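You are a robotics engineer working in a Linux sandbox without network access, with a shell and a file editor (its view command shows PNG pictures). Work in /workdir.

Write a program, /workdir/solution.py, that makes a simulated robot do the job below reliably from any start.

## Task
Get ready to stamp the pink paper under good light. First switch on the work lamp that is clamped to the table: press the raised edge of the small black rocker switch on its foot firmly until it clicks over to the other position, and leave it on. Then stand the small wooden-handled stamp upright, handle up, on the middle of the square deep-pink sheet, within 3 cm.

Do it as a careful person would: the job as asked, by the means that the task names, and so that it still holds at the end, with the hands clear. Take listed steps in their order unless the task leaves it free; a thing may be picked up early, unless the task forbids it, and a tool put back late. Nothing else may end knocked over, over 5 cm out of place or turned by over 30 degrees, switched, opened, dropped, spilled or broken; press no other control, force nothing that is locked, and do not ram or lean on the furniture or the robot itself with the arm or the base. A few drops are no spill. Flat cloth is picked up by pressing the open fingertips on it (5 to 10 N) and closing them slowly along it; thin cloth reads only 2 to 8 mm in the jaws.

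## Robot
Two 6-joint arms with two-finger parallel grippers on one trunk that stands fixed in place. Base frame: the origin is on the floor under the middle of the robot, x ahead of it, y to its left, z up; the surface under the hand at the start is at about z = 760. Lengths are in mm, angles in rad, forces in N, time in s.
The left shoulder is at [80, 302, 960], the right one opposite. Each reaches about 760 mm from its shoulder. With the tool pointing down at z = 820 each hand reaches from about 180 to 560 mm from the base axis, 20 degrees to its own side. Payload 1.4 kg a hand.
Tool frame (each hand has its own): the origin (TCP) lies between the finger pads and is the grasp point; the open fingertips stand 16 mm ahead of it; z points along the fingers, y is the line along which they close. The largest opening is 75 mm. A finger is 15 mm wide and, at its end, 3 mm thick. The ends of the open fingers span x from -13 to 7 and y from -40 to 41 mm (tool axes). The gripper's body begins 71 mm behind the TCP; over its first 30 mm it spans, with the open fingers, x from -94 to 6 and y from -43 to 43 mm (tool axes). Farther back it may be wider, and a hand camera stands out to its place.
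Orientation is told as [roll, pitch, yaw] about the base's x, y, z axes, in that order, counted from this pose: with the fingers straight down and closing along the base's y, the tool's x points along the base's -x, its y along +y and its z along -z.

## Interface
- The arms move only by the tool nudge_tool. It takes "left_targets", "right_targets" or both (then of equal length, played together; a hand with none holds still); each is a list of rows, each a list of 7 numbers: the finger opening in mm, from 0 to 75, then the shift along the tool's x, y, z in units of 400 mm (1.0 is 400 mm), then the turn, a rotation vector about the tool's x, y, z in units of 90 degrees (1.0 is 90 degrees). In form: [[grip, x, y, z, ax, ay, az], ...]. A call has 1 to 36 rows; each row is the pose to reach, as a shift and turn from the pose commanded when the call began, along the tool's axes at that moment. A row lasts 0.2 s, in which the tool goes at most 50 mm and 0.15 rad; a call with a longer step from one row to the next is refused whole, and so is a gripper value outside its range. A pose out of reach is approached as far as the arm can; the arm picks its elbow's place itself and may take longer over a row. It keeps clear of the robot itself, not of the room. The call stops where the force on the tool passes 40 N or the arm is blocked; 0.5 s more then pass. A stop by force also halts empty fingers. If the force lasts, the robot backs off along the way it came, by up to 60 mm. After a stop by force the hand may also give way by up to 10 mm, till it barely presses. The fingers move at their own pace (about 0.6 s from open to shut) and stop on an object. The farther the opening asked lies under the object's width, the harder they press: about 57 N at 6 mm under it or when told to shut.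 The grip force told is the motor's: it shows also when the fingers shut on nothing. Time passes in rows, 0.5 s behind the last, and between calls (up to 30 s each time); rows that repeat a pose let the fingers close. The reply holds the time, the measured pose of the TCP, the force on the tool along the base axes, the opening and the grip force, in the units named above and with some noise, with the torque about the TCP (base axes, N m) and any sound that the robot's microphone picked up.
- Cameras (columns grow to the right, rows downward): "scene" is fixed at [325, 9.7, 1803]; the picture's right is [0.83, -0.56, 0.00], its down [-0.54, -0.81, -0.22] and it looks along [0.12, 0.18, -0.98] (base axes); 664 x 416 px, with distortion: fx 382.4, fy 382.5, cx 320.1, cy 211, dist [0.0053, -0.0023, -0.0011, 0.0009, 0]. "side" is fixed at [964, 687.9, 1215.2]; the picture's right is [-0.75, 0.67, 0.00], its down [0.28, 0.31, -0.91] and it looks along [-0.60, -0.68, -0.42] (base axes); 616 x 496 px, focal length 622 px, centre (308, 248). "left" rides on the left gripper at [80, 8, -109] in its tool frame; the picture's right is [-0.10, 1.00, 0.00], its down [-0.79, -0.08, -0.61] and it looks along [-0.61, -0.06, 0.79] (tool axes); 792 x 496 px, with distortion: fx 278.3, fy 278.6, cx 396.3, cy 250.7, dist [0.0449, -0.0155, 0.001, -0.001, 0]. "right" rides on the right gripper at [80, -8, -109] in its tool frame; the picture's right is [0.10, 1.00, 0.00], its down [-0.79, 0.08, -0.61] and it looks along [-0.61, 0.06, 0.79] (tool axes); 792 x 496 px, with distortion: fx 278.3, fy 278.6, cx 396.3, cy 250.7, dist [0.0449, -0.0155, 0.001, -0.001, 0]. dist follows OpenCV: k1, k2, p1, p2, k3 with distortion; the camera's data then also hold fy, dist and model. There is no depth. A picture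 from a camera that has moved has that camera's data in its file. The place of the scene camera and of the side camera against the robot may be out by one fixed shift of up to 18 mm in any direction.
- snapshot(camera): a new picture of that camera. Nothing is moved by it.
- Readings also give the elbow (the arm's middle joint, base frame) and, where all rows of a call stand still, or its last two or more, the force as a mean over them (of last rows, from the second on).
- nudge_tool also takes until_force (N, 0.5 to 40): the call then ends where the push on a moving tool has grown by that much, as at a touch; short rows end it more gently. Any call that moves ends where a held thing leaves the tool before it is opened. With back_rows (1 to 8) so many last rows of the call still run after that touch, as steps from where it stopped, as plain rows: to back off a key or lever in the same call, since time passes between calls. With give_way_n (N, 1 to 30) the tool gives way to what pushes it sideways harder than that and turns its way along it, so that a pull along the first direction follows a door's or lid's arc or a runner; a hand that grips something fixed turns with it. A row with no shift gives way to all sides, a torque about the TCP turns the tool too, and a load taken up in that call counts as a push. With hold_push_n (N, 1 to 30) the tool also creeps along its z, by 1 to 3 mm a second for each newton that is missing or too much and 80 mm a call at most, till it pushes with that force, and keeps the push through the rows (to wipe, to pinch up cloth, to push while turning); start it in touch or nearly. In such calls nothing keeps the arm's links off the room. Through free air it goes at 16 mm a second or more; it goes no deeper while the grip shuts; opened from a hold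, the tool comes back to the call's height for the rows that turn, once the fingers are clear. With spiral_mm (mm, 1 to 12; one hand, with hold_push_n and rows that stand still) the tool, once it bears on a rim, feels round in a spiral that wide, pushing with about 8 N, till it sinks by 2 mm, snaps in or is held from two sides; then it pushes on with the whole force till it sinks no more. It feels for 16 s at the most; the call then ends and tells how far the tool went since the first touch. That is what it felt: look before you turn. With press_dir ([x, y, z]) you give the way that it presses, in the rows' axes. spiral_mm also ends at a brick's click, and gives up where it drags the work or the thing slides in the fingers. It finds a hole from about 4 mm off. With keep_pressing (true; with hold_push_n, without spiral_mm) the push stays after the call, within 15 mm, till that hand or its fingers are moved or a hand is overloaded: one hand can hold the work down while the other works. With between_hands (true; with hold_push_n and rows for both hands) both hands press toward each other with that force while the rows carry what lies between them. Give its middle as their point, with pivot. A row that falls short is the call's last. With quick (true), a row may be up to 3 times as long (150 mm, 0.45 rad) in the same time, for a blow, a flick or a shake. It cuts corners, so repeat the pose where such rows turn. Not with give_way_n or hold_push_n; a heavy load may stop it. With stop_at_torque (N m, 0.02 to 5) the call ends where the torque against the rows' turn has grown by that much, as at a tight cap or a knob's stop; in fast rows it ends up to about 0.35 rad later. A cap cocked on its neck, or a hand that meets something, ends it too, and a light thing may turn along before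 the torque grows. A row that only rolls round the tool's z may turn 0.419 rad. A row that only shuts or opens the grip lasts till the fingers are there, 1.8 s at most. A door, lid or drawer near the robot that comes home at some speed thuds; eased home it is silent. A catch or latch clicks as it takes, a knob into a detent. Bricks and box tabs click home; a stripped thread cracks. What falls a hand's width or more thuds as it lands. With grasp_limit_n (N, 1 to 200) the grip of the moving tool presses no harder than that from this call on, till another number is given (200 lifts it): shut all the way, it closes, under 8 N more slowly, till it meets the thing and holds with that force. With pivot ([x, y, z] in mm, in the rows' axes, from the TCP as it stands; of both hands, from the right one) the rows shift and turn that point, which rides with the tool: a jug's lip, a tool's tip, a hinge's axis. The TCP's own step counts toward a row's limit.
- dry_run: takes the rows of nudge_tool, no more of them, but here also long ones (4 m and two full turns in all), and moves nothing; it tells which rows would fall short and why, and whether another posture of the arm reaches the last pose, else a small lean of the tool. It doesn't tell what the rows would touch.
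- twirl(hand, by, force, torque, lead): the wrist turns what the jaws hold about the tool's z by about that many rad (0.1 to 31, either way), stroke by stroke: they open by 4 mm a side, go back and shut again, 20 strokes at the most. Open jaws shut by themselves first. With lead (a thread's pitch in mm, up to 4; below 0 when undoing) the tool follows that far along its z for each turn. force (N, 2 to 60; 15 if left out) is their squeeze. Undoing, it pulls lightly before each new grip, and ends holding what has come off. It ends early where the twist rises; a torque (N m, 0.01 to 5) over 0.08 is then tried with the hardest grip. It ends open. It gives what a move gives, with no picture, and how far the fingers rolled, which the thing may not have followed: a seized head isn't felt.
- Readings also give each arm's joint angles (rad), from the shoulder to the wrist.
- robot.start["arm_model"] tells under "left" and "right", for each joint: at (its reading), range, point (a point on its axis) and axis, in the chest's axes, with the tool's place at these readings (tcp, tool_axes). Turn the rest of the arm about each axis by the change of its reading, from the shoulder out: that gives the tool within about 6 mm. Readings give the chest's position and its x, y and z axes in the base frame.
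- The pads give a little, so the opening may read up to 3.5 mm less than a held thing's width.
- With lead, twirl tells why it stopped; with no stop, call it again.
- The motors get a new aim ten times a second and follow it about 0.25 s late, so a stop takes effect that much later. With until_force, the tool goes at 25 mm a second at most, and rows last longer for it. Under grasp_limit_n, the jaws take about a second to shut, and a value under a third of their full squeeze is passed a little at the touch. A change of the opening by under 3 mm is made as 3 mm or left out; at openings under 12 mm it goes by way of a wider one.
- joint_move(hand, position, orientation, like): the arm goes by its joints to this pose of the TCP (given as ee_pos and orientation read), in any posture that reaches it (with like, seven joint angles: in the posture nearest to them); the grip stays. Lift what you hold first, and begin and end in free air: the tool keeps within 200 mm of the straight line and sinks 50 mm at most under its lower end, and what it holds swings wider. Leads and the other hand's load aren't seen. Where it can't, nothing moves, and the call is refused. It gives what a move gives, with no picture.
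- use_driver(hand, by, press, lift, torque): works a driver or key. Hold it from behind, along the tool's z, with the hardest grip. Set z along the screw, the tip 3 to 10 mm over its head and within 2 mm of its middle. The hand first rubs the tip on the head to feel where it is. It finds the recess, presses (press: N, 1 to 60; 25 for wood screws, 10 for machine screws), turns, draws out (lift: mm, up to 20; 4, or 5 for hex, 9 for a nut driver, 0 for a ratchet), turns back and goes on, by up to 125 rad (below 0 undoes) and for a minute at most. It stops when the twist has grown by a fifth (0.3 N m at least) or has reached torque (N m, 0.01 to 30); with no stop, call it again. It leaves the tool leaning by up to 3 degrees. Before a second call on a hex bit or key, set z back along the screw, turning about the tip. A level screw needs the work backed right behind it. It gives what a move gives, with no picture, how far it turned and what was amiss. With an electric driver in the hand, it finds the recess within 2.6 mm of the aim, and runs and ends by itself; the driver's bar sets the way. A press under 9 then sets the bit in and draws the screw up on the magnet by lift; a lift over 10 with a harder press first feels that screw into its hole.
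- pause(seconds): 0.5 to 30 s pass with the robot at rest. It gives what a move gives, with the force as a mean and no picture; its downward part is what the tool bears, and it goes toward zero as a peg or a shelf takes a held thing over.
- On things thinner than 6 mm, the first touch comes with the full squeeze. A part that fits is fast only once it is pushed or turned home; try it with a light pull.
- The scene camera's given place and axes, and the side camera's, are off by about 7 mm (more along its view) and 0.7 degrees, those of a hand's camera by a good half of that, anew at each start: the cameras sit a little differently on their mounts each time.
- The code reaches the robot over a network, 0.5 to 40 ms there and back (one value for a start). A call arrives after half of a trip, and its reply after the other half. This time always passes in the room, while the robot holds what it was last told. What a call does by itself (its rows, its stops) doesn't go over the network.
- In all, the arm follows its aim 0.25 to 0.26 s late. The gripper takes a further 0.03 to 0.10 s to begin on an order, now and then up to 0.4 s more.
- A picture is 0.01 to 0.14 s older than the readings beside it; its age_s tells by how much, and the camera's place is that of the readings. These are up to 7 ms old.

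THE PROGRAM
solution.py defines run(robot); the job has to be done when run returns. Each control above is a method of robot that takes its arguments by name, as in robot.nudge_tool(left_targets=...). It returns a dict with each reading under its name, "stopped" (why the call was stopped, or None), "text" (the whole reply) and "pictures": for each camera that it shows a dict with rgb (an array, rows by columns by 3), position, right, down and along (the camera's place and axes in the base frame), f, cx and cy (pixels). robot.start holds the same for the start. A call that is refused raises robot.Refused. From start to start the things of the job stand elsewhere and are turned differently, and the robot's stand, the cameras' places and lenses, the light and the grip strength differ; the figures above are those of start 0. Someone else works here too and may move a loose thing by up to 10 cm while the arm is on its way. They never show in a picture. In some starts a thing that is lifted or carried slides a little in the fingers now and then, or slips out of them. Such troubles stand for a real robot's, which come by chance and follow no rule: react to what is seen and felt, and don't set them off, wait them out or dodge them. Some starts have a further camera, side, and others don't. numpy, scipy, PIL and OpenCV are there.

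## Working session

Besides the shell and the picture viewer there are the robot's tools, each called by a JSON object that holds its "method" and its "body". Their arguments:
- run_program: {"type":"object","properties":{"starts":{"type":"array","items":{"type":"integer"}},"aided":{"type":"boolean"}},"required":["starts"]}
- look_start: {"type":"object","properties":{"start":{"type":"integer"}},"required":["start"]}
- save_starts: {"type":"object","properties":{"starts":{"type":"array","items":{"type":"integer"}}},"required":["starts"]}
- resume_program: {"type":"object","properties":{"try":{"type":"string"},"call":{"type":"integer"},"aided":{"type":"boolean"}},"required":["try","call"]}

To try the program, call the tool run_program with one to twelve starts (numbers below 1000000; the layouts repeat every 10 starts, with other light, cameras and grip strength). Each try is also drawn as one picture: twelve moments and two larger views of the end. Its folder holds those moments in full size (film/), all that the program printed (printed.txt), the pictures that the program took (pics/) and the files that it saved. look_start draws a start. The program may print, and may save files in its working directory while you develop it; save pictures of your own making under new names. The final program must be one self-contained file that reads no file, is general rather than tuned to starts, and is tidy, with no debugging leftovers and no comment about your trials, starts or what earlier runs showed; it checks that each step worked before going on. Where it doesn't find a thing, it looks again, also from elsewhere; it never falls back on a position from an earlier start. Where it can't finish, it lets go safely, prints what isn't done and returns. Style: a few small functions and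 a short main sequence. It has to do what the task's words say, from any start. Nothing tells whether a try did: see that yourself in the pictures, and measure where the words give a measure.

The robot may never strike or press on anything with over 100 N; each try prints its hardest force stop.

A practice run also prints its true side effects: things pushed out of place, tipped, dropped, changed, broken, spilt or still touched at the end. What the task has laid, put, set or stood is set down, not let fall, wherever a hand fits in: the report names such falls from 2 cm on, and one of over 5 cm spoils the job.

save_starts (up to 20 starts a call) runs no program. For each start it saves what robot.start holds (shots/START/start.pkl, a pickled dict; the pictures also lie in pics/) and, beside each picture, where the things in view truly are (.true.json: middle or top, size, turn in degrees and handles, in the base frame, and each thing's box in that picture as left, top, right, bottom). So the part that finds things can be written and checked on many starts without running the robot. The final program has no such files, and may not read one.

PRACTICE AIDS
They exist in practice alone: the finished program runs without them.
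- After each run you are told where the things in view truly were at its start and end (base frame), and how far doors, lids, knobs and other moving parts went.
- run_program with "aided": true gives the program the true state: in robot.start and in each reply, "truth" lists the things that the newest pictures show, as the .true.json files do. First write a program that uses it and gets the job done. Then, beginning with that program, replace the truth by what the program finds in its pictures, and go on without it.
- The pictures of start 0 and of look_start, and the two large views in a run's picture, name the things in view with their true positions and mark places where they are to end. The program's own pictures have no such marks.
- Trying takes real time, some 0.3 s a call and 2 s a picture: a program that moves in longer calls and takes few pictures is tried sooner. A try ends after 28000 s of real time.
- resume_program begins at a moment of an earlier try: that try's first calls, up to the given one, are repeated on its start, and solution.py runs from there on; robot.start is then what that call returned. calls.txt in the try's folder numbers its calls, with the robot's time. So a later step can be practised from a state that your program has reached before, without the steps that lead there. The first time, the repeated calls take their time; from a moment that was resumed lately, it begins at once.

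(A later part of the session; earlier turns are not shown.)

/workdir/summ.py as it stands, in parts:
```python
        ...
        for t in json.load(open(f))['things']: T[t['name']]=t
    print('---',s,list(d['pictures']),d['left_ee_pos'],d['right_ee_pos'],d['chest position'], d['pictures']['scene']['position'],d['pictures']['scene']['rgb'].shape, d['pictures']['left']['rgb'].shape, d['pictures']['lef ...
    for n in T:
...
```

View /tmp/sd0.png

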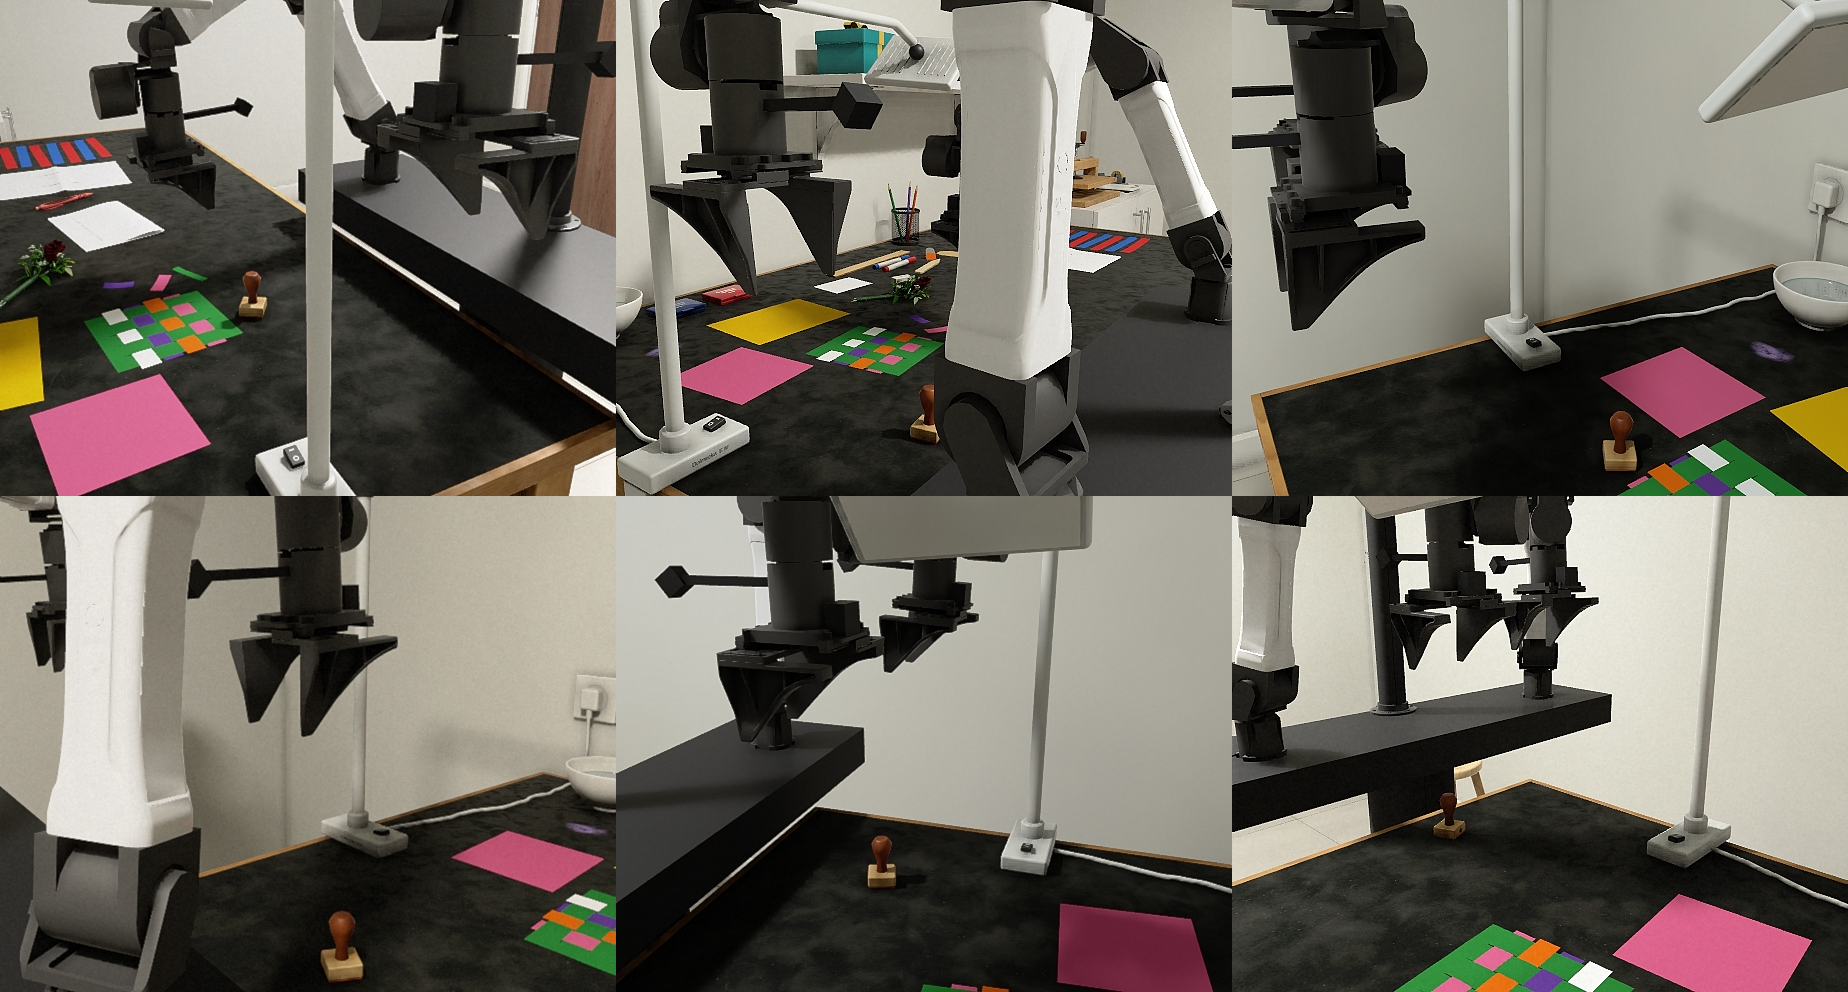

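View /tmp/l0.png

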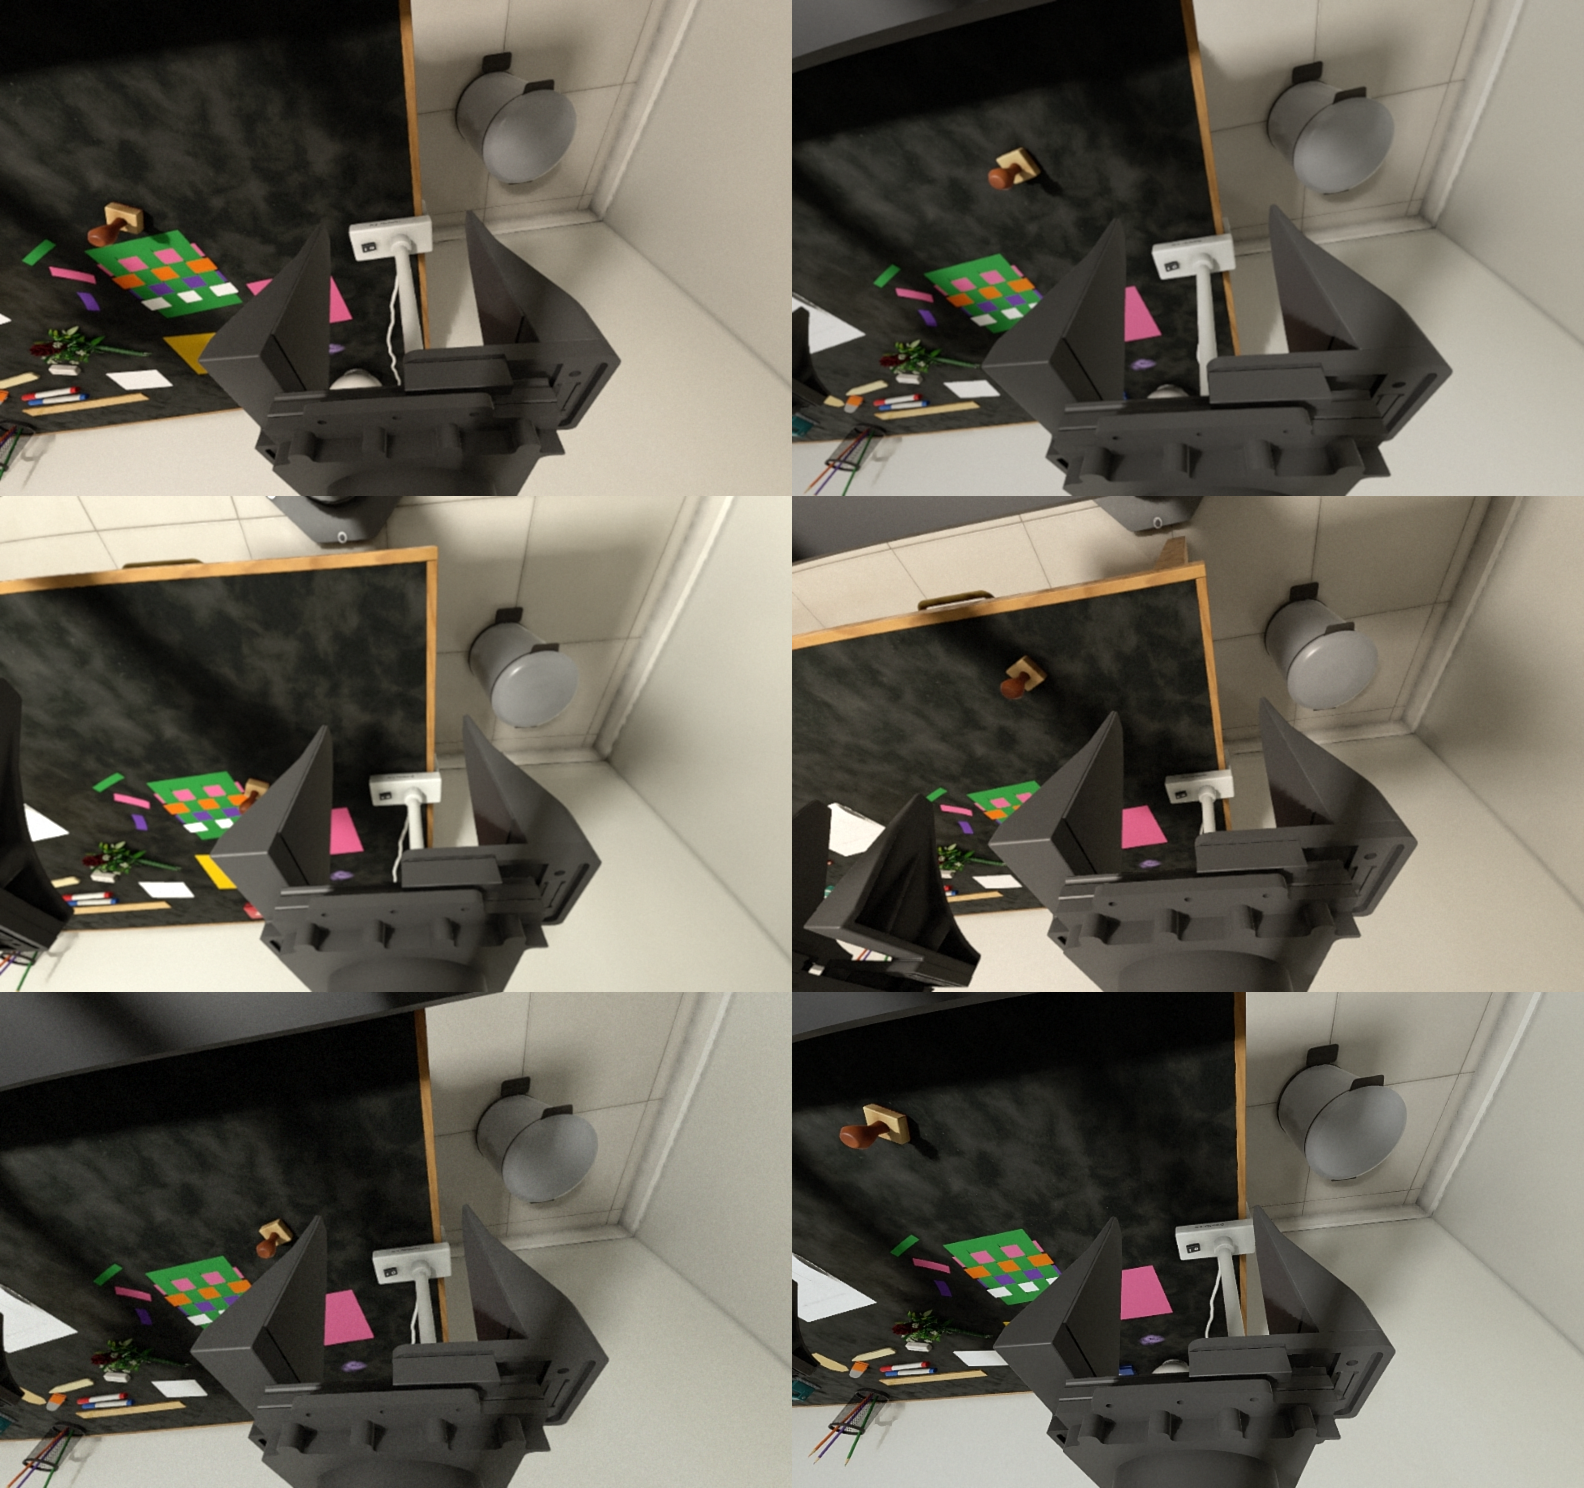

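```bash
cd /workdir; mkdir -p dev; cat > dev/util.py <<'E'
import cv2, numpy as np, json, glob, pickle
def load(path):
    path=path.replace('.png','')
    c=json.load(open(path+'.json'))
    for k in ('position','right','down','along'): c[k]=np.array(c[k],float)
    c['rgb']=cv2.imread(path+'.png')[:,:,::-1].copy()
    return c
def K(c): return np.array([[c['f'],0,c['cx']],[0,c.get('fy',c['f']),c['cy']],[0,0,1.]])
def D(c): return np.array(c.get('dist') if c.get('dist') is not None else [0]*5,float)
def RC(c): return np.array([c['right'],c['down'],c['along']]).T
def proj(c,P):
    P=np.asarray(P,float).reshape(-1,3)
    q=(P-c['position'])@RC(c)
    return cv2.projectPoints(q,np.zeros(3),np.zeros(3),K(c),D(c))[0].reshape(-1,2)
def ray(c,uv):
    n=cv2.undistortPoints(np.asarray(uv,float).reshape(-1,1,2),K(c),D(c)).reshape(-1,2)
    return np.c_[n,np.ones(len(n))]@RC(c).T
def hit(c,uv,z):
    r=ray(c,uv); return c['position']+r*((z-c['position'][2])/r[:,2:3])
def tri(pairs):
    A=np.zeros((3,3));b=np.zeros(3)
    for c,uv in pairs:
        r=ray(c,uv)[0]; r/=np.linalg.norm(r); M=np.eye(3)-np.outer(r,r); A+=M;b+=M@c['position']
    return np.linalg.solve(A,b)
def truth(s):
    T={}
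    for f in glob.glob(f'/workdir/shots/{s}/pics/*.true.json'):
        for t in json.load(open(f))['things']: T[t['name']]=t
    return T
def crop(img,x0,y0,x1,y1,k,gamma=1.0,grid=20):
    im=img[y0:y1,x0:x1]
    im=(255*(im/255.)**gamma).astype(np.uint8)
    im=cv2.resize(im,None,fx=k,fy=k,interpolation=cv2.INTER_CUBIC)
    if grid:
        for x in range((x0//grid+1)*grid,x1,grid):
            X=int((x-x0+.5)*k); cv2.line(im,(X,0),(X,8),(0,255,255),1); cv2.putText(im,str(x),(X-10,20),0,.35,(0,255,255),1)
        for y in range((y0//grid+1)*grid,y1,grid):
            Y=int((y-y0+.5)*k); cv2.line(im,(0,Y),(8,Y),(0,255,255),1); cv2.putText(im,str(y),(10,Y+4),0,.35,(0,255,255),1)
    return im
def save(p,rgb): cv2.imwrite(p,rgb[:,:,::-1])
def sheet(ims,cols):
    h=max(i.shape[0] for i in ims);w=max(i.shape[1] for i in ims)
    ims=[cv2.copyMakeBorder(i,0,h-i.shape[0],0,w-i.shape[1],0) for i in ims]
    while len(ims)%cols: ims.append(np.zeros_like(ims[0]))
    return np.vstack([np.hstack(ims[i:i+cols]) for i in range(0,len(ims),cols)])
E
cd dev; python3 -c "
from util import *
a=load('../shots/2/pics/000_side'); b=load('../shots/3/pics/000_side'); c=load('../shots/5/pics/000_side')
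save('/tmp/a.png',sheet([crop(a['rgb'],0,0,300,320,3,.55),crop(b['rgb'],0,20,300,340,3,.55)],2))
save('/tmp/b.png',sheet([crop(a['rgb'],0,390,150,496,6,.8,10),crop(b['rgb'],230,290,380,396,6,.8,10),crop(c['rgb'],200,310,350,416,6,.8,10),crop(c['rgb'],340,300,490,406,6,.8,10)],2))
"
```

```text
(no output)
```

View /tmp/a.png

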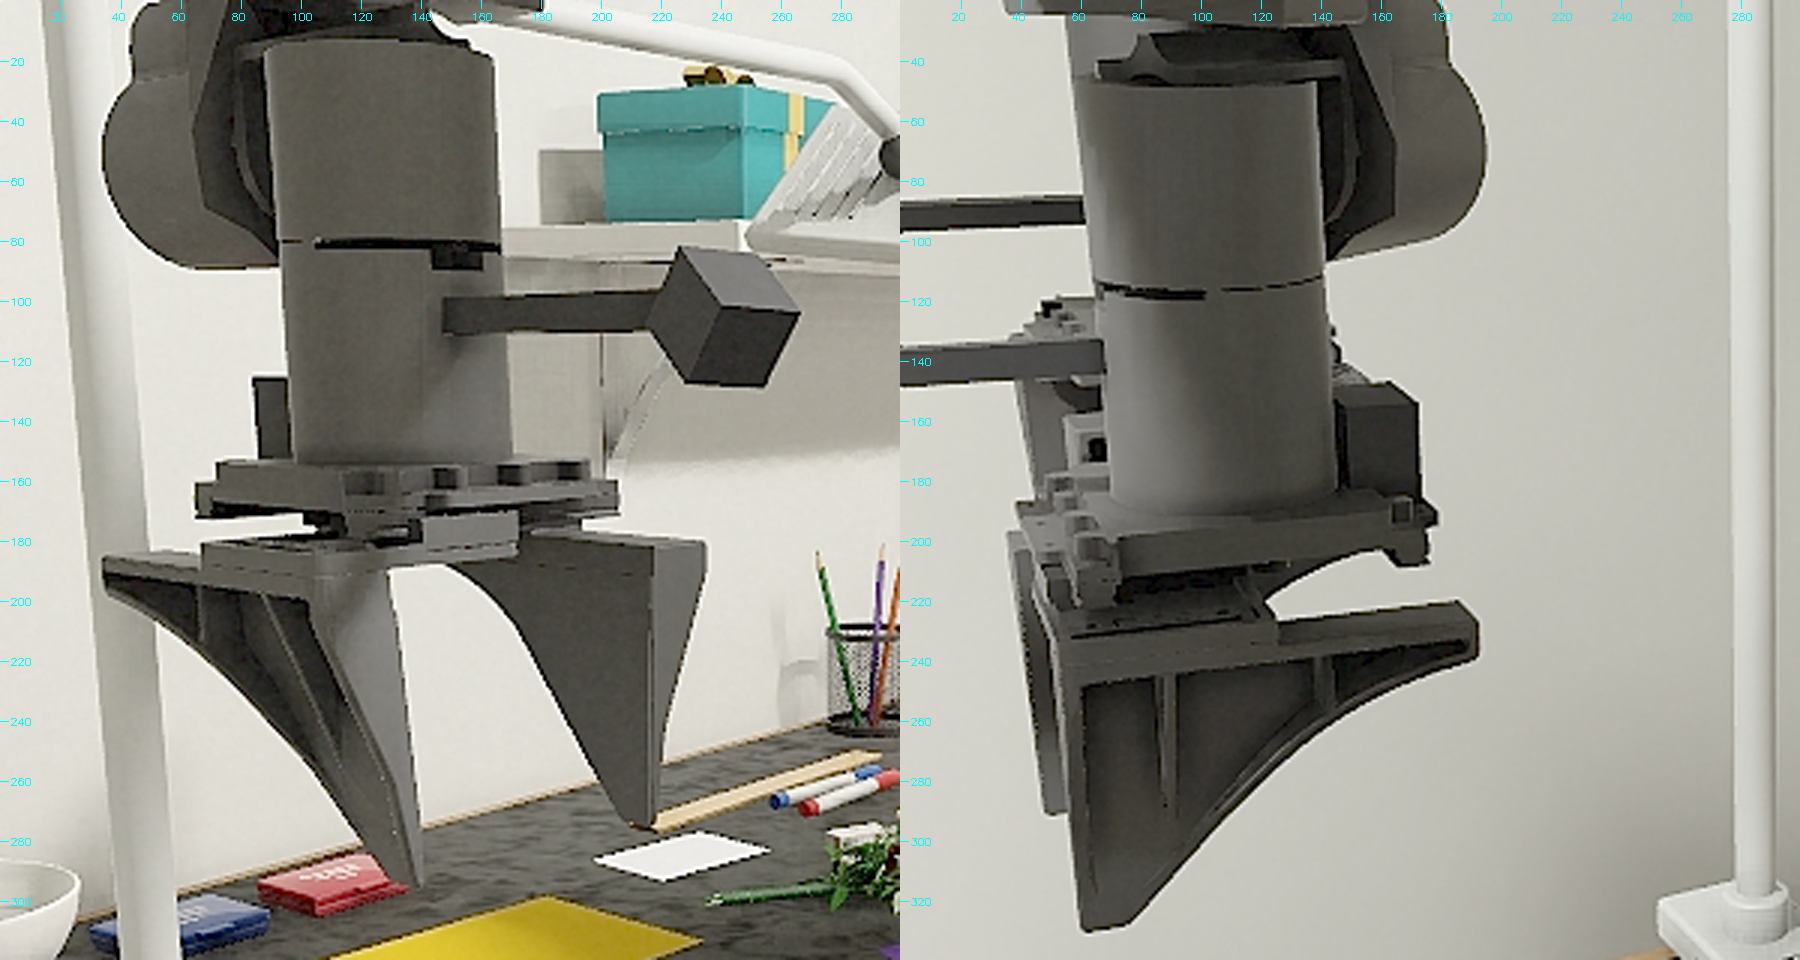

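View /tmp/b.png

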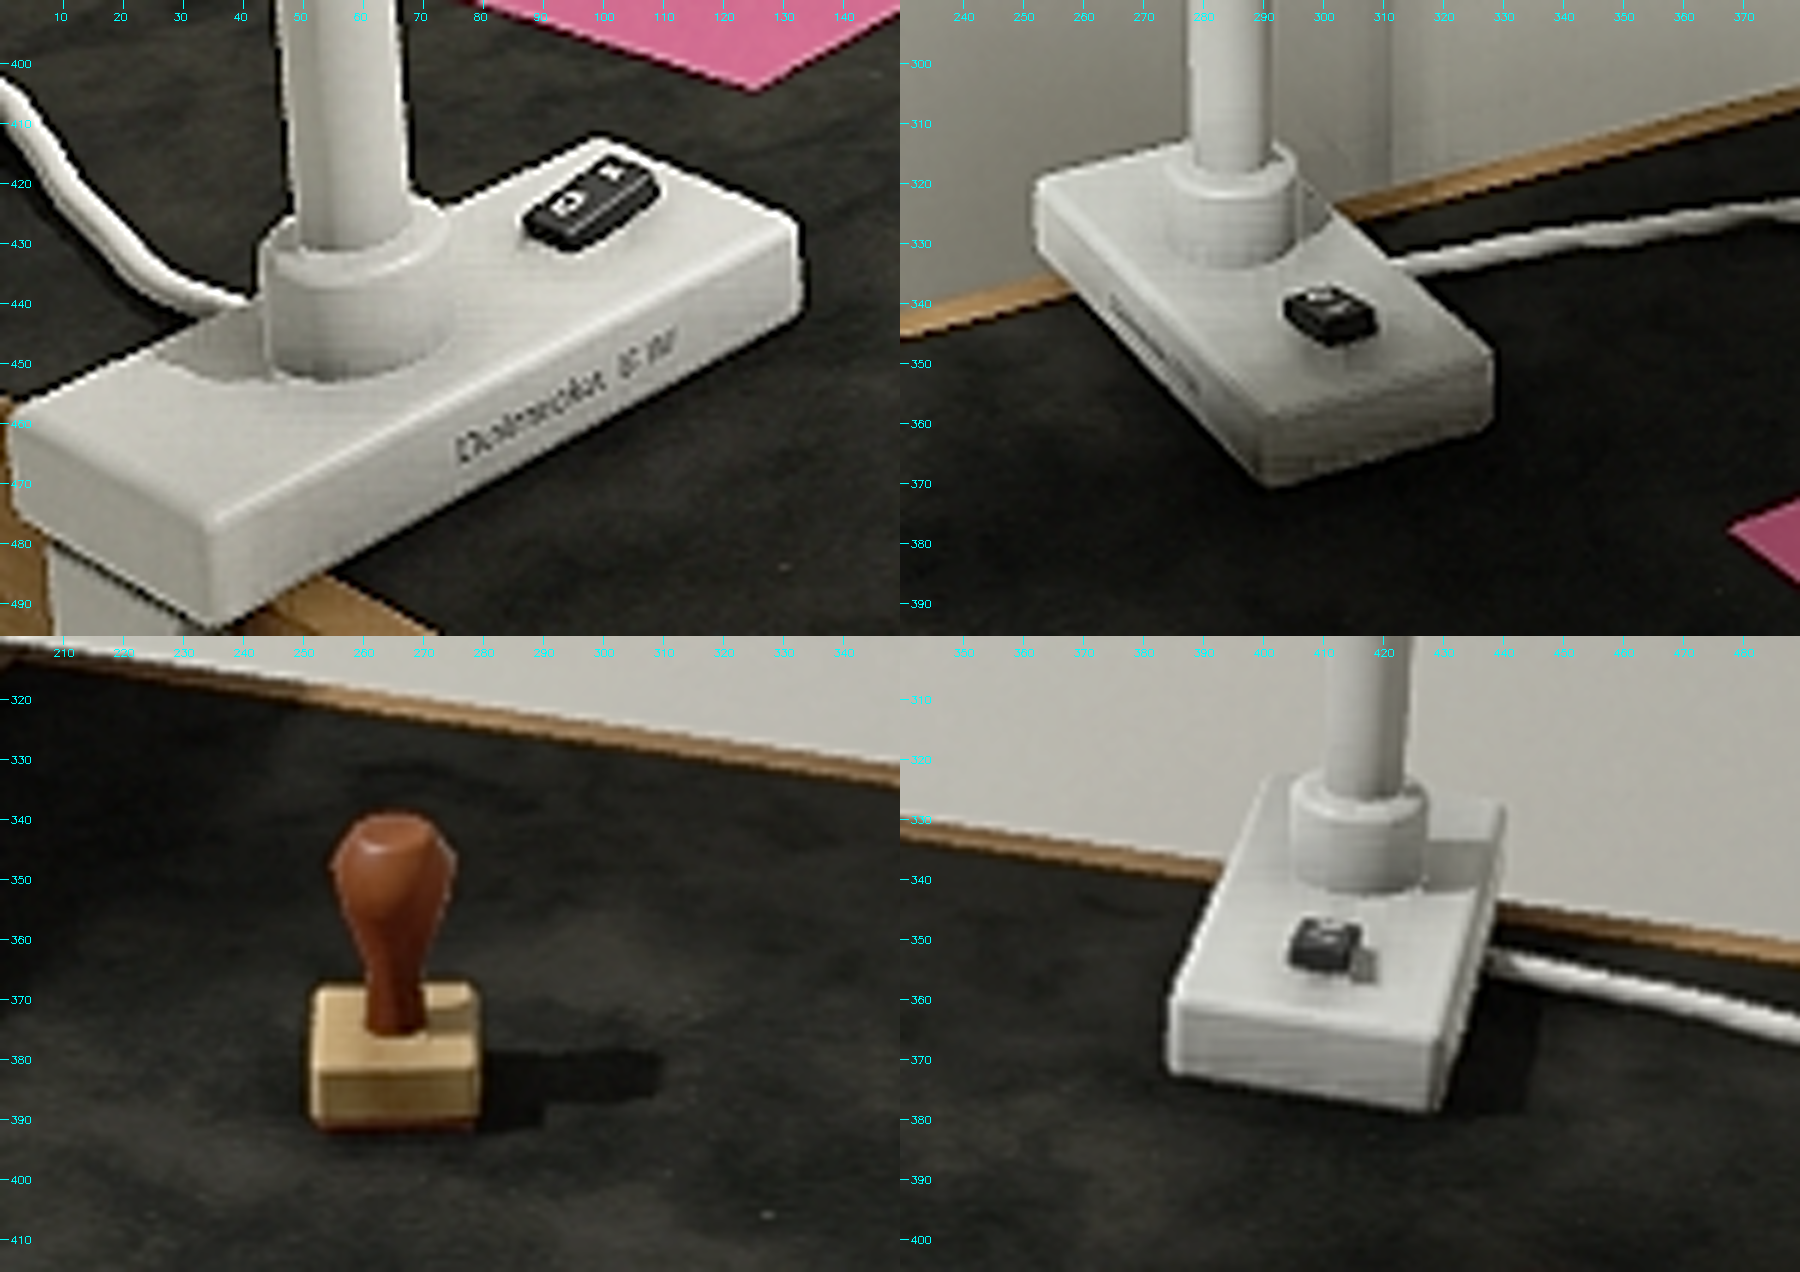

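```bash
cd /workdir/dev; python3 -c "
from util import *
np.set_printoptions(precision=1,suppress=True)
a=load('../shots/2/pics/000_side'); b=load('../shots/3/pics/000_side'); c=load('../shots/5/pics/000_side')
print('foot top corners',hit(a,[(1,458),(35,477),(133,427),(99,411)],780)-[485,210,0])
print('foot bottom',hit(a,[(35,494),(134,442)],760)-[485,210,0])
print('foot top corners',hit(b,[(252,320),(290,359),(329,349)],780)-[585,110,0])
print('foot bottom',hit(b,[(291,371),(329,361)],760)-[585,110,0])
print('rocker',hit(a,[(87,424),(94,428)],785)-[485,210,0],hit(a,[(102,415),(109,418)],789)-[485,210,0])
# trunk
s=load('../shots/5/pics/000_scene')
for z in (880,890,900):
  print(z,hit(c,[(863-616,727-496),(0,790-496)],z), hit(load('../shots/0/pics/000_scene'),[(176,195),(91,245)],z), hit(load('../shots/0/pics/000_side'),[(246,136)],z))
print('low',hit(c,[(863-616,762-496)],840),hit(c,[(863-616,762-496)],830),hit(c,[(863-616,762-496)],820))
# lamp head
s=load('../shots/1/pics/000_scene')
for z in (1170,1200,1240): print(z,hit(s,[(486,83),(576,79),(546,208),(459,199)],z)-[485,210,0])
s=load('../shots/2/pics/000_scene')
for z in (1170,1200,1240): print(z,hit(s,[(390,705-416),(502,680-416),(542,738-416),(412,772-416)],z)-[485,210,0])
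d=np.linalg.norm(np.array([319,107,810])-c['position']); print(d, 21*d/c['f'],10*d/c['f'])
d=np.linalg.norm(np.array([485,260,810])-c['position']); print(d, 13.5*d/c['f'],22*d/c['f'])
"
cat > /workdir/solution.py <<'E'
import numpy as np, pickle
from scipy.spatial.transform import Rotation as Rot
DOWN=np.diag([-1.,1,-1])
LOG=[]
def pose(s,h): return np.array(s[h+'_ee_pos'],float), Rot.from_euler('xyz',s[h+'_orientation']).as_matrix()@DOWN
def ori(yaw,tilt,roll=0): return Rot.from_euler('xyz',[roll,-tilt,yaw],degrees=True).as_matrix()@DOWN
def run(robot):
    S={'s':robot.start}
    def go(h,p,R,grip,step=25,hold=2,**kw):
        p0,R0=pose(S['s'],h)
        d=R0.T@(np.array(p)-p0); w=Rot.from_matrix(R0.T@R).as_rotvec()
        n=int(max(1,np.ceil(np.linalg.norm(d)/step),np.ceil(np.linalg.norm(w)/.1)))
        rows=[[grip,*(d*k/n/400),*(w*k/n/(np.pi/2))] for k in range(1,n+1)]
        rows+=[rows[-1]]*hold
        S['s']=s=robot.nudge_tool(**{h+'_targets':rows},**kw)
        p1,R1=pose(s,h)
        print('go',np.round(p),'err',np.round(p1-p,1),np.round(np.degrees(Rot.from_matrix(R1@R.T).as_rotvec()),1),s[h+'_wrist_force'],s['stopped'],list(s['pictures']))
        return s
    def shots(*cams):
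        for c in cams:
            s=robot.snapshot(camera=c)
            LOG.append({k:v for k,v in s.items() if k!='pictures'})
    s=go('left',[300,200,900],ori(-10,0),75)
    print(s['text'])
    print({k:v for k,v in s.items() if k not in('pictures','text','truth')})
    go('left',[300,200,900],ori(-10,0),75)
    go('left',[300,200,900],ori(-10,0),75)
    shots('left','side','scene')
    go('left',[400,150,880],ori(-10,10),75)
    go('left',[400,150,880],ori(-10,10),75)
    shots('left','side','scene')
    go('left',[470,150,860],ori(0,10,20),0)
    go('left',[470,150,860],ori(0,10,20),0)
    shots('left','side','scene')
    go('left',[485,190,820],ori(0,10,20),0)
    go('left',[485,190,820],ori(0,10,20),0)
    shots('left','side','scene')
    for d in ([0,2,0],[0,2,0],[0,2,0],[0,-2,0],[0,-2,0],[0,-2,0],[2,0,0],[2,0,0],[-2,0,0],[-2,0,0],[0,0,-2],[0,0,-2],[0,0,2],[0,0,2]):
        p,R=pose(S['s'],'left')
        go('left',p+d,R,0)
    print(robot.snapshot(camera='left')['text'])
    print(robot.dry_run(left_targets=[[0,0,0,.5,0,0,0],[0,-1,0,0,0,0,0]]))
    go('left',[500,100,850],ori(-20,30),75)
    go('left',[600,60,830],ori(-24,45),75)
    go('left',[600,60,830],ori(-24,45),75)
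    shots('left','side','scene')
    pickle.dump(LOG,open('log.pkl','wb'))
E
```

```text
foot top corners [[ 19.2 107.4 780. ]
 [-40.2 108.  780. ]
 [-41.5 -11.1 780. ]
 [ 21.6 -14.5 780. ]]
foot bottom [[-36.4 107.6 760. ]
 [-39.2 -13.  760. ]]
foot top corners [[-35.2  92.3 780. ]
 [-36.5 -28.6 780. ]
 [ 20.7 -31.5 780. ]]
foot bottom [[-34.2 -26.6 760. ]
 [ 22.1 -29.6 760. ]]
rocker [[ -1.5  19.1 785. ]
 [-15.4  20.5 785. ]] [[ -4.5   0.9 789. ]
 [-16.8   1.2 789. ]]
880 [[181.8 339.4 880. ]
 [  3.5   2.2 880. ]] [[164.4 416.1 880. ]
 [-68.1 421.  880. ]] [[ 200.4 -363.7  880. ]]
890 [[195.2 307.9 890. ]
 [ 23.  -17.8 890. ]] [[166.2 411.7 890. ]
 [-63.9 416.6 890. ]] [[ 223.2 -332.4  890. ]]
900 [[208.7 276.4 900. ]
 [ 42.6 -37.8 900. ]] [[167.9 407.3 900. ]
 [-59.6 412.1 900. ]] [[ 246. -301.  900.]]
low [[201.3 289.6 840. ]] [[190.1 315.8 830. ]] [[178.8 342.  820. ]]
1170 [[  73.3 -365.7 1170. ]
 [ 115.3 -473.1 1170. ]
 [ -60.4 -477.5 1170. ]
 [ -83.6 -374.3 1170. ]]
1200 [[  55.8 -359.2 1200. ]
 [  95.4 -460.6 1200. ]
 [ -70.5 -464.7 1200. ]
 [ -92.4 -367.3 1200. ]]
1240 [[  32.4 -350.5 1240. ]
 [  69.  -444.  1240. ]
 [ -83.9 -447.8 1240. ]
 [-104.1 -358.  1240. ]]
1170 [[ -90.8 -355.5 1170. ]
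 [  61.2 -346.1 1170. ]
 [  91.6 -425.5 1170. ]
 [ -80.  -440.5 1170. ]]
1200 [[ -96.1 -357.  1200. ]
 [  47.6 -348.2 1200. ]
 [  76.3 -423.2 1200. ]
 [ -85.9 -437.3 1200. ]]
1240 [[-103.2 -359.1 1240. ]
 [  29.3 -350.9 1240. ]
 [  55.8 -420.1 1240. ]
 [ -93.7 -433.1 1240. ]]
818.8198153440109 26.26426779016989 12.506794185795185
920.4286447085401 18.97935955943988 30.929326689457586
```

{"method": "run_program", "body": {"starts": [1], "aided": true}}

```text
start 1: the program ran to its end; ended at 34 s after 43 calls; force stops 0; side effects: none; picture: runs/002_start1/film.png
truly, at the start (base frame, mm): lamp switch middle [485.0, 211.0, 785.0], turned to -12.0 degrees (shut -12.0, open 12.0); star stamp middle [394.0, -110.0, 791.0], turned -32.0 degrees; pink sheet middle [620.0, 60.0, 760.0], its own corners [[540.0, 127.0, 760.0], [553.0, -20.0, 760.0], [700.0, -7.0, 760.0], [687.0, 140.0, 760.0]], 100% lying open; green paper offcut middle [435.0, -275.0, 761.0], its own corners [[415.0, -246.0, 761.0], [445.0, -309.0, 762.0], [455.0, -304.0, 762.0], [426.0, -241.0, 761.0]], 100% lying open; pink paper offcut middle [485.0, -265.0, 761.0], its own corners [[491.0, -237.0, 761.0], [463.0, -284.0, 761.0], [480.0, -294.0, 761.0], [507.0, -246.0, 761.0]], 100% lying open; purple paper offcut middle [545.0, -288.0, 761.0], its own corners [[521.0, -289.0, 761.0], [563.0, -304.0, 762.0], [569.0, -287.0, 762.0], [527.0, -272.0, 761.0]], 100% lying open; pink woven strip middle [475.0, -135.0, 760.0], its own corners [[454.0, -55.0, 760.0], [471.0, -217.0, 760.0], [496.0, -214.0, 760.0], [479.0, -53.0, 760.0]], 100% lying open; orange woven strip middle [505.0, -132.0, 761.0], its own corners [[484.0, -50.0, 761.0], [501.0, -215.0, 761.0], [526.0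, -213.0, 761.0], [509.0, -48.0, 761.0]], 100% lying open; woven paper mat middle [520.0, -130.0, 761.0], its own corners [[428.0, -64.0, 760.0], [443.0, -213.0, 760.0], [612.0, -196.0, 760.0], [597.0, -46.0, 760.0]], 100% lying open; purple woven strip middle [535.0, -128.0, 761.0], its own corners [[514.0, -49.0, 760.0], [531.0, -210.0, 760.0], [556.0, -208.0, 760.0], [539.0, -47.0, 760.0]], 100% lying open; white woven strip middle [565.0, -125.0, 761.0], its own corners [[544.0, -44.0, 761.0], [561.0, -209.0, 761.0], [586.0, -206.0, 760.0], [568.0, -41.0, 760.0]], 100% lying open; artificial rose posy middle [656.0, -360.0, 781.0], turned -90.0 degrees; folded white sheet middle [514.0, -562.0, 762.0], its own corners [[567.0, -449.0, 760.0], [607.0, -652.0, 760.0], [606.0, -654.0, 761.0], [563.0, -448.0, 761.0]], 52% lying open; lamp head middle [484.0, -193.0, 1208.0], turned to 0.0 degrees (shut 0.0, open 45.0); lamp arm middle [485.0, 72.0, 1253.0], turned to 0.0 degrees (shut 0.0, open 60.0); eraser middle [725.0, -480.0, 766.0], turned -110.0 degrees
truly, at the end (base frame, mm): lamp switch middle [485.0, 211.0, 785.0], turned to -12.0 degrees (shut -12.0, open 12.0); star stamp middle [394.0, -110.0, 791.0], turned -32.0 degrees; pink sheet middle [620.0, 60.0, 760.0], its own corners [[540.0, 127.0, 760.0], [553.0, -20.0, 760.0], [700.0, -7.0, 760.0], [687.0, 140.0, 760.0]], 100% lying open; green paper offcut middle [435.0, -275.0, 761.0], its own corners [[415.0, -246.0, 761.0], [445.0, -309.0, 762.0], [455.0, -304.0, 762.0], [426.0, -241.0, 761.0]], 100% lying open; pink paper offcut middle [485.0, -265.0, 761.0], its own corners [[491.0, -237.0, 761.0], [463.0, -284.0, 761.0], [480.0, -294.0, 761.0], [507.0, -246.0, 761.0]], 100% lying open; purple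 paper offcut middle [545.0, -288.0, 761.0], its own corners [[521.0, -289.0, 761.0], [563.0, -304.0, 762.0], [569.0, -287.0, 762.0], [527.0, -272.0, 761.0]], 100% lying open; white woven strip middle [565.0, -125.0, 761.0], its own corners [[544.0, -44.0, 761.0], [561.0, -209.0, 761.0], [586.0, -206.0, 760.0], [568.0, -41.0, 760.0]], 100% lying open; purple woven strip middle [535.0, -128.0, 761.0], its own corners [[514.0, -49.0, 760.0], [531.0, -210.0, 760.0], [556.0, -208.0, 760.0], [539.0, -47.0, 760.0]], 100% lying open; woven paper mat middle [520.0, -130.0, 761.0], its own corners [[428.0, -64.0, 760.0], [443.0, -213.0, 760.0], [612.0, -196.0, 760.0], [597.0, -46.0, 760.0]], 100% lying open; orange woven strip middle [505.0, -132.0, 761.0], its own corners [[484.0, -50.0, 761.0], [501.0, -215.0, 761.0], [526.0, -213.0, 761.0], [509.0, -48.0, 761.0]], 100% lying open; pink woven strip middle [475.0, -135.0, 760.0], its own corners [[454.0, -55.0, 760.0], [471.0, -217.0, 760.0], [496.0, -214.0, 760.0], [479.0, -53.0, 760.0]], 100% lying open; yellow sheet middle [750.0, -140.0, 760.0], its own corners [[684.0, -30.0, 760.0], [669.0, -240.0, 760.0], [816.0, -250.0, 760.0], [831.0, -40.0, 760.0]], 100% lying open; artificial rose posy middle [656.0, -360.0, 781.0], turned -90.0 degrees; work lamp cord middle [817.0, 218.0, 777.0]; folded white sheet middle [514.0, -562.0, 762.0], its own corners [[567.0, -449.0, 760.0], [607.0, -652.0, 760.0], [606.0, -654.0, 761.0], [563.0, -448.0, 761.0]], 52% lying open; water bowl middle [925.0, 105.0, 794.0], turned -90.0 degrees
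truly, parts that move: lamp switch turns from -12 (shut) to 12 (open) degrees: -12 at the start, -12 to -12 on the way, -12 at the end; lamp head turns from 0 (shut) to 45 (open) degrees: 0 at the start, 0 to 0 on the way, 0 at the end; lamp arm turns from 0 (shut) to 60 (open) degrees: 0 at the start, 0 to 0 on the way, 0 at the end
centre': [505.0, -132.0, 761.0], 'corners': [[526.0, -213.0, 761.0], [509.0, -48.0, 761.0], [484.0, -50.0, 761.0], [501.0, -215.0, 761.0]], 'top_z': 761.0, 'own_corners': [[484.0, -50.0, 761.0], [501.0, -215.0, 761.0], [526.0, -213.0, 761.0], [509.0, -48.0, 761.0]], 'lies_open': 1.0}, {'name': 'woven paper mat', 'centre': [520.0, -130.0, 761.0], 'corners': [[612.0, -196.0, 760.0], [597.0, -46.0, 760.0], [428.0, -64.0, 760.0], [443.0, -213.0, 760.0]], 'top_z': 761.0, 'own_corners': [[428.0, -64.0, 760.0], [443.0, -213.0, 760.0], [612.0, -196.0, 760.0], [597.0, -46.0, 760.0]], 'lies_open': 1.0}, {'name': 'purple woven strip', 'centre': [535.0, -128.0, 761.0], 'corners': [[556.0, -208.0, 760.0], [539.0, -47.0, 760.0], [514.0, -49.0, 760.0], [531.0, -210.0, 760.0]], 'top_z': 761.0, 'own_corners': [[514.0, -49.0, 760.0], [531.0, -210.0, 760.0], [556.0, -208.0, 760.0], [539.0, -47.0, 760.0]], 'lies_open': 1.0}, {'name': 'white woven strip', 'centre': [565.0, -125.0, 761.0], 'corners': [[586.0, -206.0, 760.0], [568.0, -41.0, 760.0], [544.0, -44.0, 761.0], [561.0, -209.0, 761.0]], 'top_z': 761.0, 'own_corners': [[544.0, -44.0, 761.0], [561.0, -209.0, 761.0], [586.0, -206.0, 760.0], [568.0, -41.0, 760.0]], 'lies_open': 1.0}, {'name': 'artificial rose posy', 'centre': [656.0, -360.0, 781.0], 'size': [143.0, 122.0, 44.0], 'yaw': -90.0, 'tilt': 0, 'foot_top_z': [758.0, 803.0]}, {'name': 'folded white sheet', 'centre': [514.0, -562.0, 762.0], 'corners':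 [[607.0, -652.0, 760.0], [567.0, -449.0, 760.0], [420.0, -477.0, 764.0], [461.0, -683.0, 764.0]], 'top_z': 768.0, 'own_corners': [[567.0, -449.0, 760.0], [607.0, -652.0, 760.0], [606.0, -654.0, 761.0], [563.0, -448.0, 761.0]], 'lies_open': 0.52}, {'name': 'work lamp cord', 'centre': [817.0, 218.0, 777.0], 'corners': [[1029.0, 210.0, 819.0], [516.0, 250.0, 768.0], [516.0, 250.0, 768.0], [1029.0, 210.0, 819.0]], 'top_z': 890.0}, {'name': 'lamp head', 'centre': [484.0, -193.0, 1208.0], 'handles': [[484.0, -157.0, 1173.0]], 'moves': 'turns', 'axis': [1.0, 0.0, 0.0], 'pivot': [482.0, -181.0, 1220.0], 'now': 0.0, 'shut_open': [0.0, 45.0]}, {'name': 'eraser', 'centre': [725.0, -480.0, 766.0], 'size': [45.0, 20.0, 12.0], 'yaw': -110.0, 'tilt': 0, 'foot_top_z': [760.0, 772.0]}], 'pictures': {}}
go [500 100 850] err [-0.2  2.7 -4.1] [0.8 0.5 0.6] [4.3, -1.4, -0.9] None []
go [600  60 830] err [-2.6 -4.1 10.6] [-0.5 -0.3 -0.3] [-5.6, 1.1, 1.2] None []
go [600  60 830] err [-0.5 -0.4 -1.1] [ 0.   0.2 -0.3] [-5.2, 2.1, 1.1] None []
```

```bash
cd /workdir/runs/002_start1; ls . pics; cut -c1-700 printed.txt; cat calls.txt | head -20
```

```text
.:
calls.txt
film
film.png
log.pkl
pics
printed.txt
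solution.py

pics:
000_left.json
000_left.png
000_right.json
000_right.png
000_scene.json
000_scene.png
000_side.json
000_side.png
004_left.json
004_left.png
005_side.json
005_side.png
006_scene.json
006_scene.png
009_left.json
009_left.png
010_side.json
010_side.png
011_scene.json
011_scene.png
014_left.json
014_left.png
015_side.json
015_side.png
016_scene.json
016_scene.png
019_left.json
019_left.png
020_side.json
020_side.png
021_scene.json
021_scene.png
038_left.json
038_left.png
044_left.json
044_left.png
045_side.json
045_side.png
046_scene.json
046_scene.png
go [300 200 900] err [0.9 0.9 2.4] [-0.2 -0.4  0.2] [-0.7, 1.7, 0.2] None []
t: 2.2
left_ee_pos: [300.9, 200.9, 902.4]
left_orientation: [-0.002, -0.007, -0.171]
left_wrist_force: [-0.7, 1.7, 0.2]
left_mean force: [-1.12, 1.5, 0.66]
left_torque: [0.0, 0.01, 0.02]
left_width: 75.0
left_finger_force: 0.1
left_joint angles: [0.358, 0.161, 0.0, 1.965, 1.011, 1.571, 0.187]
left_elbow: [118.1, 277.9, 1221.0]
right_ee_pos: [399.1, -301.6, 884.6]
right_orientation: [-0.007, -0.01, 0.004]
right_wrist_force: [-1.0, 0.6, 0.3]
right_mean force: [-0.16, 0.39, -0.06]
right_torque: [0.01, -0.01, 0.0]
right_width: 75.0
right_finger_force: 0.0
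right_joint angles: [-0.002, 0.466, 0.0, 1.628, 1.038, 1.578, -0.003]
right_elbow: [199.1, -300.0, 1196.0]
left joints allow a turn about the tool's z of: [2.269, -1.92]
chest position: [0.2, 0.1, 960.1]
chest axes: [[1.0, 0.0, 0.0], [0.0, 1.0, 0.0], [0.0, 0.0, 1.0]]
{'stopped': None, 't': 2.2, 'left_ee_pos': [300.9, 200.9, 902.4], 'left_orientation': [-0.002, -0.007, -0.171], 'left_wrist_force': [-0.7, 1.7, 0.2], 'left_mean force': [-1.12, 1.5, 0.66], 'left_torque': [0.0, 0.01, 0.02], 'left_width': 75.0, 'left_finger_force': 0.1, 'left_joint angles': [0.358, 0.161, 0.0, 1.965, 1.011, 1.571, 0.187], 'left_elbow': [118.1, 277.9, 1221.0], 'right_ee_pos': [399.1, -301.6, 884.6], 'right_orientation': [-0.007, -0.01, 0.004], 'right_wrist_force': [-1.0, 0.6, 0.3], 'right_mean force': [-0.16, 0.39, -0.06], 'right_torque': [0.01, -0.01, 0.0], 'right_width': 75.0, 'right_finger_force': 0.0, 'right_joint angles': [-0.002, 0.466, 0.0, 1.628, 1.038, 1.578, -0.003], 
go [300 200 900] err [ 0.9 -0.2  1.4] [-0.2 -0.4  0. ] [-0.1, 1.1, 1.5] None []
go [300 200 900] err [-1.1  0.3 -1.7] [ 0.2  0.5 -0. ] [-0.4, 1.1, 0.2] None []
go [400 150 880] err [-3.2  1.5 -0.9] [-0.1  0.5 -0.1] [-3.3, 1.8, -0.6] None []
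go [400 150 880] err [-0.2 -0.1 -0.6] [ 0.1 -0.1 -0.1] [-3.5, 2.4, -0.8] None []
go [470 150 860] err [ 1.4 -1.4  1.9] [-0.4 -0.6 -0.2] [-5.0, 3.1, -0.7] None []
go [470 150 860] err [ 1.9 -1.7  0.7] [-0.   0.2  0.2] [-2.1, 1.7, 0.7] None []
go [485 190 820] err [-1.8 -1.1 -1.6] [0.2 0.2 0.1] [1.6, -1.3, 0.6] None []
go [485 190 820] err [-0.4  0.1 -2.7] [ 0.1  0.1 -0.4] [2.4, -1.6, -0.1] None []
go [485. 192. 817.] err [ 0.4 -0.1 -1.2] [ 0.1 -0.   0. ] [3.8, -1.4, 0.1] None []
go [485. 194. 816.] err [-1.5  0.  -1.8] [0.1 0.3 0. ] [3.9, -2.9, -1.2] None []
go [484. 196. 814.] err [ 0.1  0.  -1. ] [0.1 0.2 0. ] [-4.0, 0.5, -1.2] None []
go [484. 194. 813.] err [-0.1  1.6  0.2] [-0.1  0.  -0.1] [-1.2, 0.5, -1.8] None []
go [484. 194. 814.] err [0.6 0.6 1.5] [-0.  -0.1 -0.1] [-2.2, 1.7, -1.3] None []
go [484. 192. 815.] err [0.1 0.7 0.5] [-0.  -0.1  0.1] [-3.7, 1.1, -1.0] None []
go [486. 193. 816.] err [ 1.4 -1.1  4.5] [-0.2 -0.5  0. ] [-5.0, 2.7, 0.3] None []
go [490. 192. 820.] err [ 0.2 -0.2  1.7] [-0.1 -0.3 -0. ] [-5.0, 2.8, -0.2] None []
go [488. 192. 822.] err [ 2.  -0.2  0.1] [0. 0. 0.] [-2.2, 2.0, 0.6] None []
go [488. 191. 822.] err [-1.5  0.6 -2.9] [ 0.2  0.5 -0.1] [2.6, -1.4, 1.2] None []
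go [486. 192. 817.] err [-0.3  0.2  0.8] [ 0.  -0.   0.1] [2.6, -0.9, 0.8] None []
go [486. 192. 816.] err [0.1 0.  0.9] [0. 0. 0.] [1.4, -0.7, -0.6] None []
go [486. 192. 819.] err [-0.1 -0.1 -2. ] [0. 0. 0.] [2.9, -1.0, 0.0] None []
go [486. 192. 819.] err [-0.7  0.2 -2. ] [0.  0.1 0. ] [-1.7, 1.4, -0.2] None []
taken
{'stopped': None, 'text': "left hand would fall short: row 2 (row 2: the arm can't take that pose from this posture; short by 379.0 mm and 0.0 rad; no clear posture reaches the last pose from here)", 'left hand would fall short': "row 2 (row 2: the arm can't take that pose from this posture; short by 379.0 mm and 0.0 rad; no clear posture reaches the last pose from here)", 'truth': [{'name': 'lamp switch', 'centre': [485.0, 211.0, 785.0], 'handles': [[485.0, 211.0, 789.0]], 'moves': 'turns', 'axis': [1.0, 0.0, 0.0], 'pivot': [485.0, 210.0, 783.0], 'now': -12.0, 'shut_open': [-12.0, 12.0]}, {'name': 'star stamp', 'centre': [394.0, -110.0, 791.0], 'size': [34.0, 34.0, 62.0], 'yaw': -32.0, 'til
go [500 100 850] err [-0.2  2.7 -4.1] [0.8 0.5 0.6] [4.3, -1.4, -0.9] None []
go [600  60 830] err [-2.6 -4.1 10.6] [-0.5 -0.3 -0.3] [-5.6, 1.1, 1.2] None []
go [600  60 830] err [-0.5 -0.4 -1.1] [ 0.   0.2 -0.3] [-5.2, 2.1, 1.1] None []
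1 2.2 s nudge_tool
2 3.3 s nudge_tool
3 4.4 s nudge_tool
4 4.4 s snapshot
5 4.5 s snapshot
6 4.5 s snapshot
7 6.4 s nudge_tool
8 7.5 s nudge_tool
9 7.5 s snapshot
10 7.6 s snapshot
11 7.6 s snapshot
12 9.5 s nudge_tool
13 10.6 s nudge_tool
14 10.6 s snapshot
15 10.7 s snapshot
16 10.7 s snapshot
17 12.2 s nudge_tool
18 13.3 s nudge_tool
19 13.3 s snapshot
20 13.4 s snapshot
```

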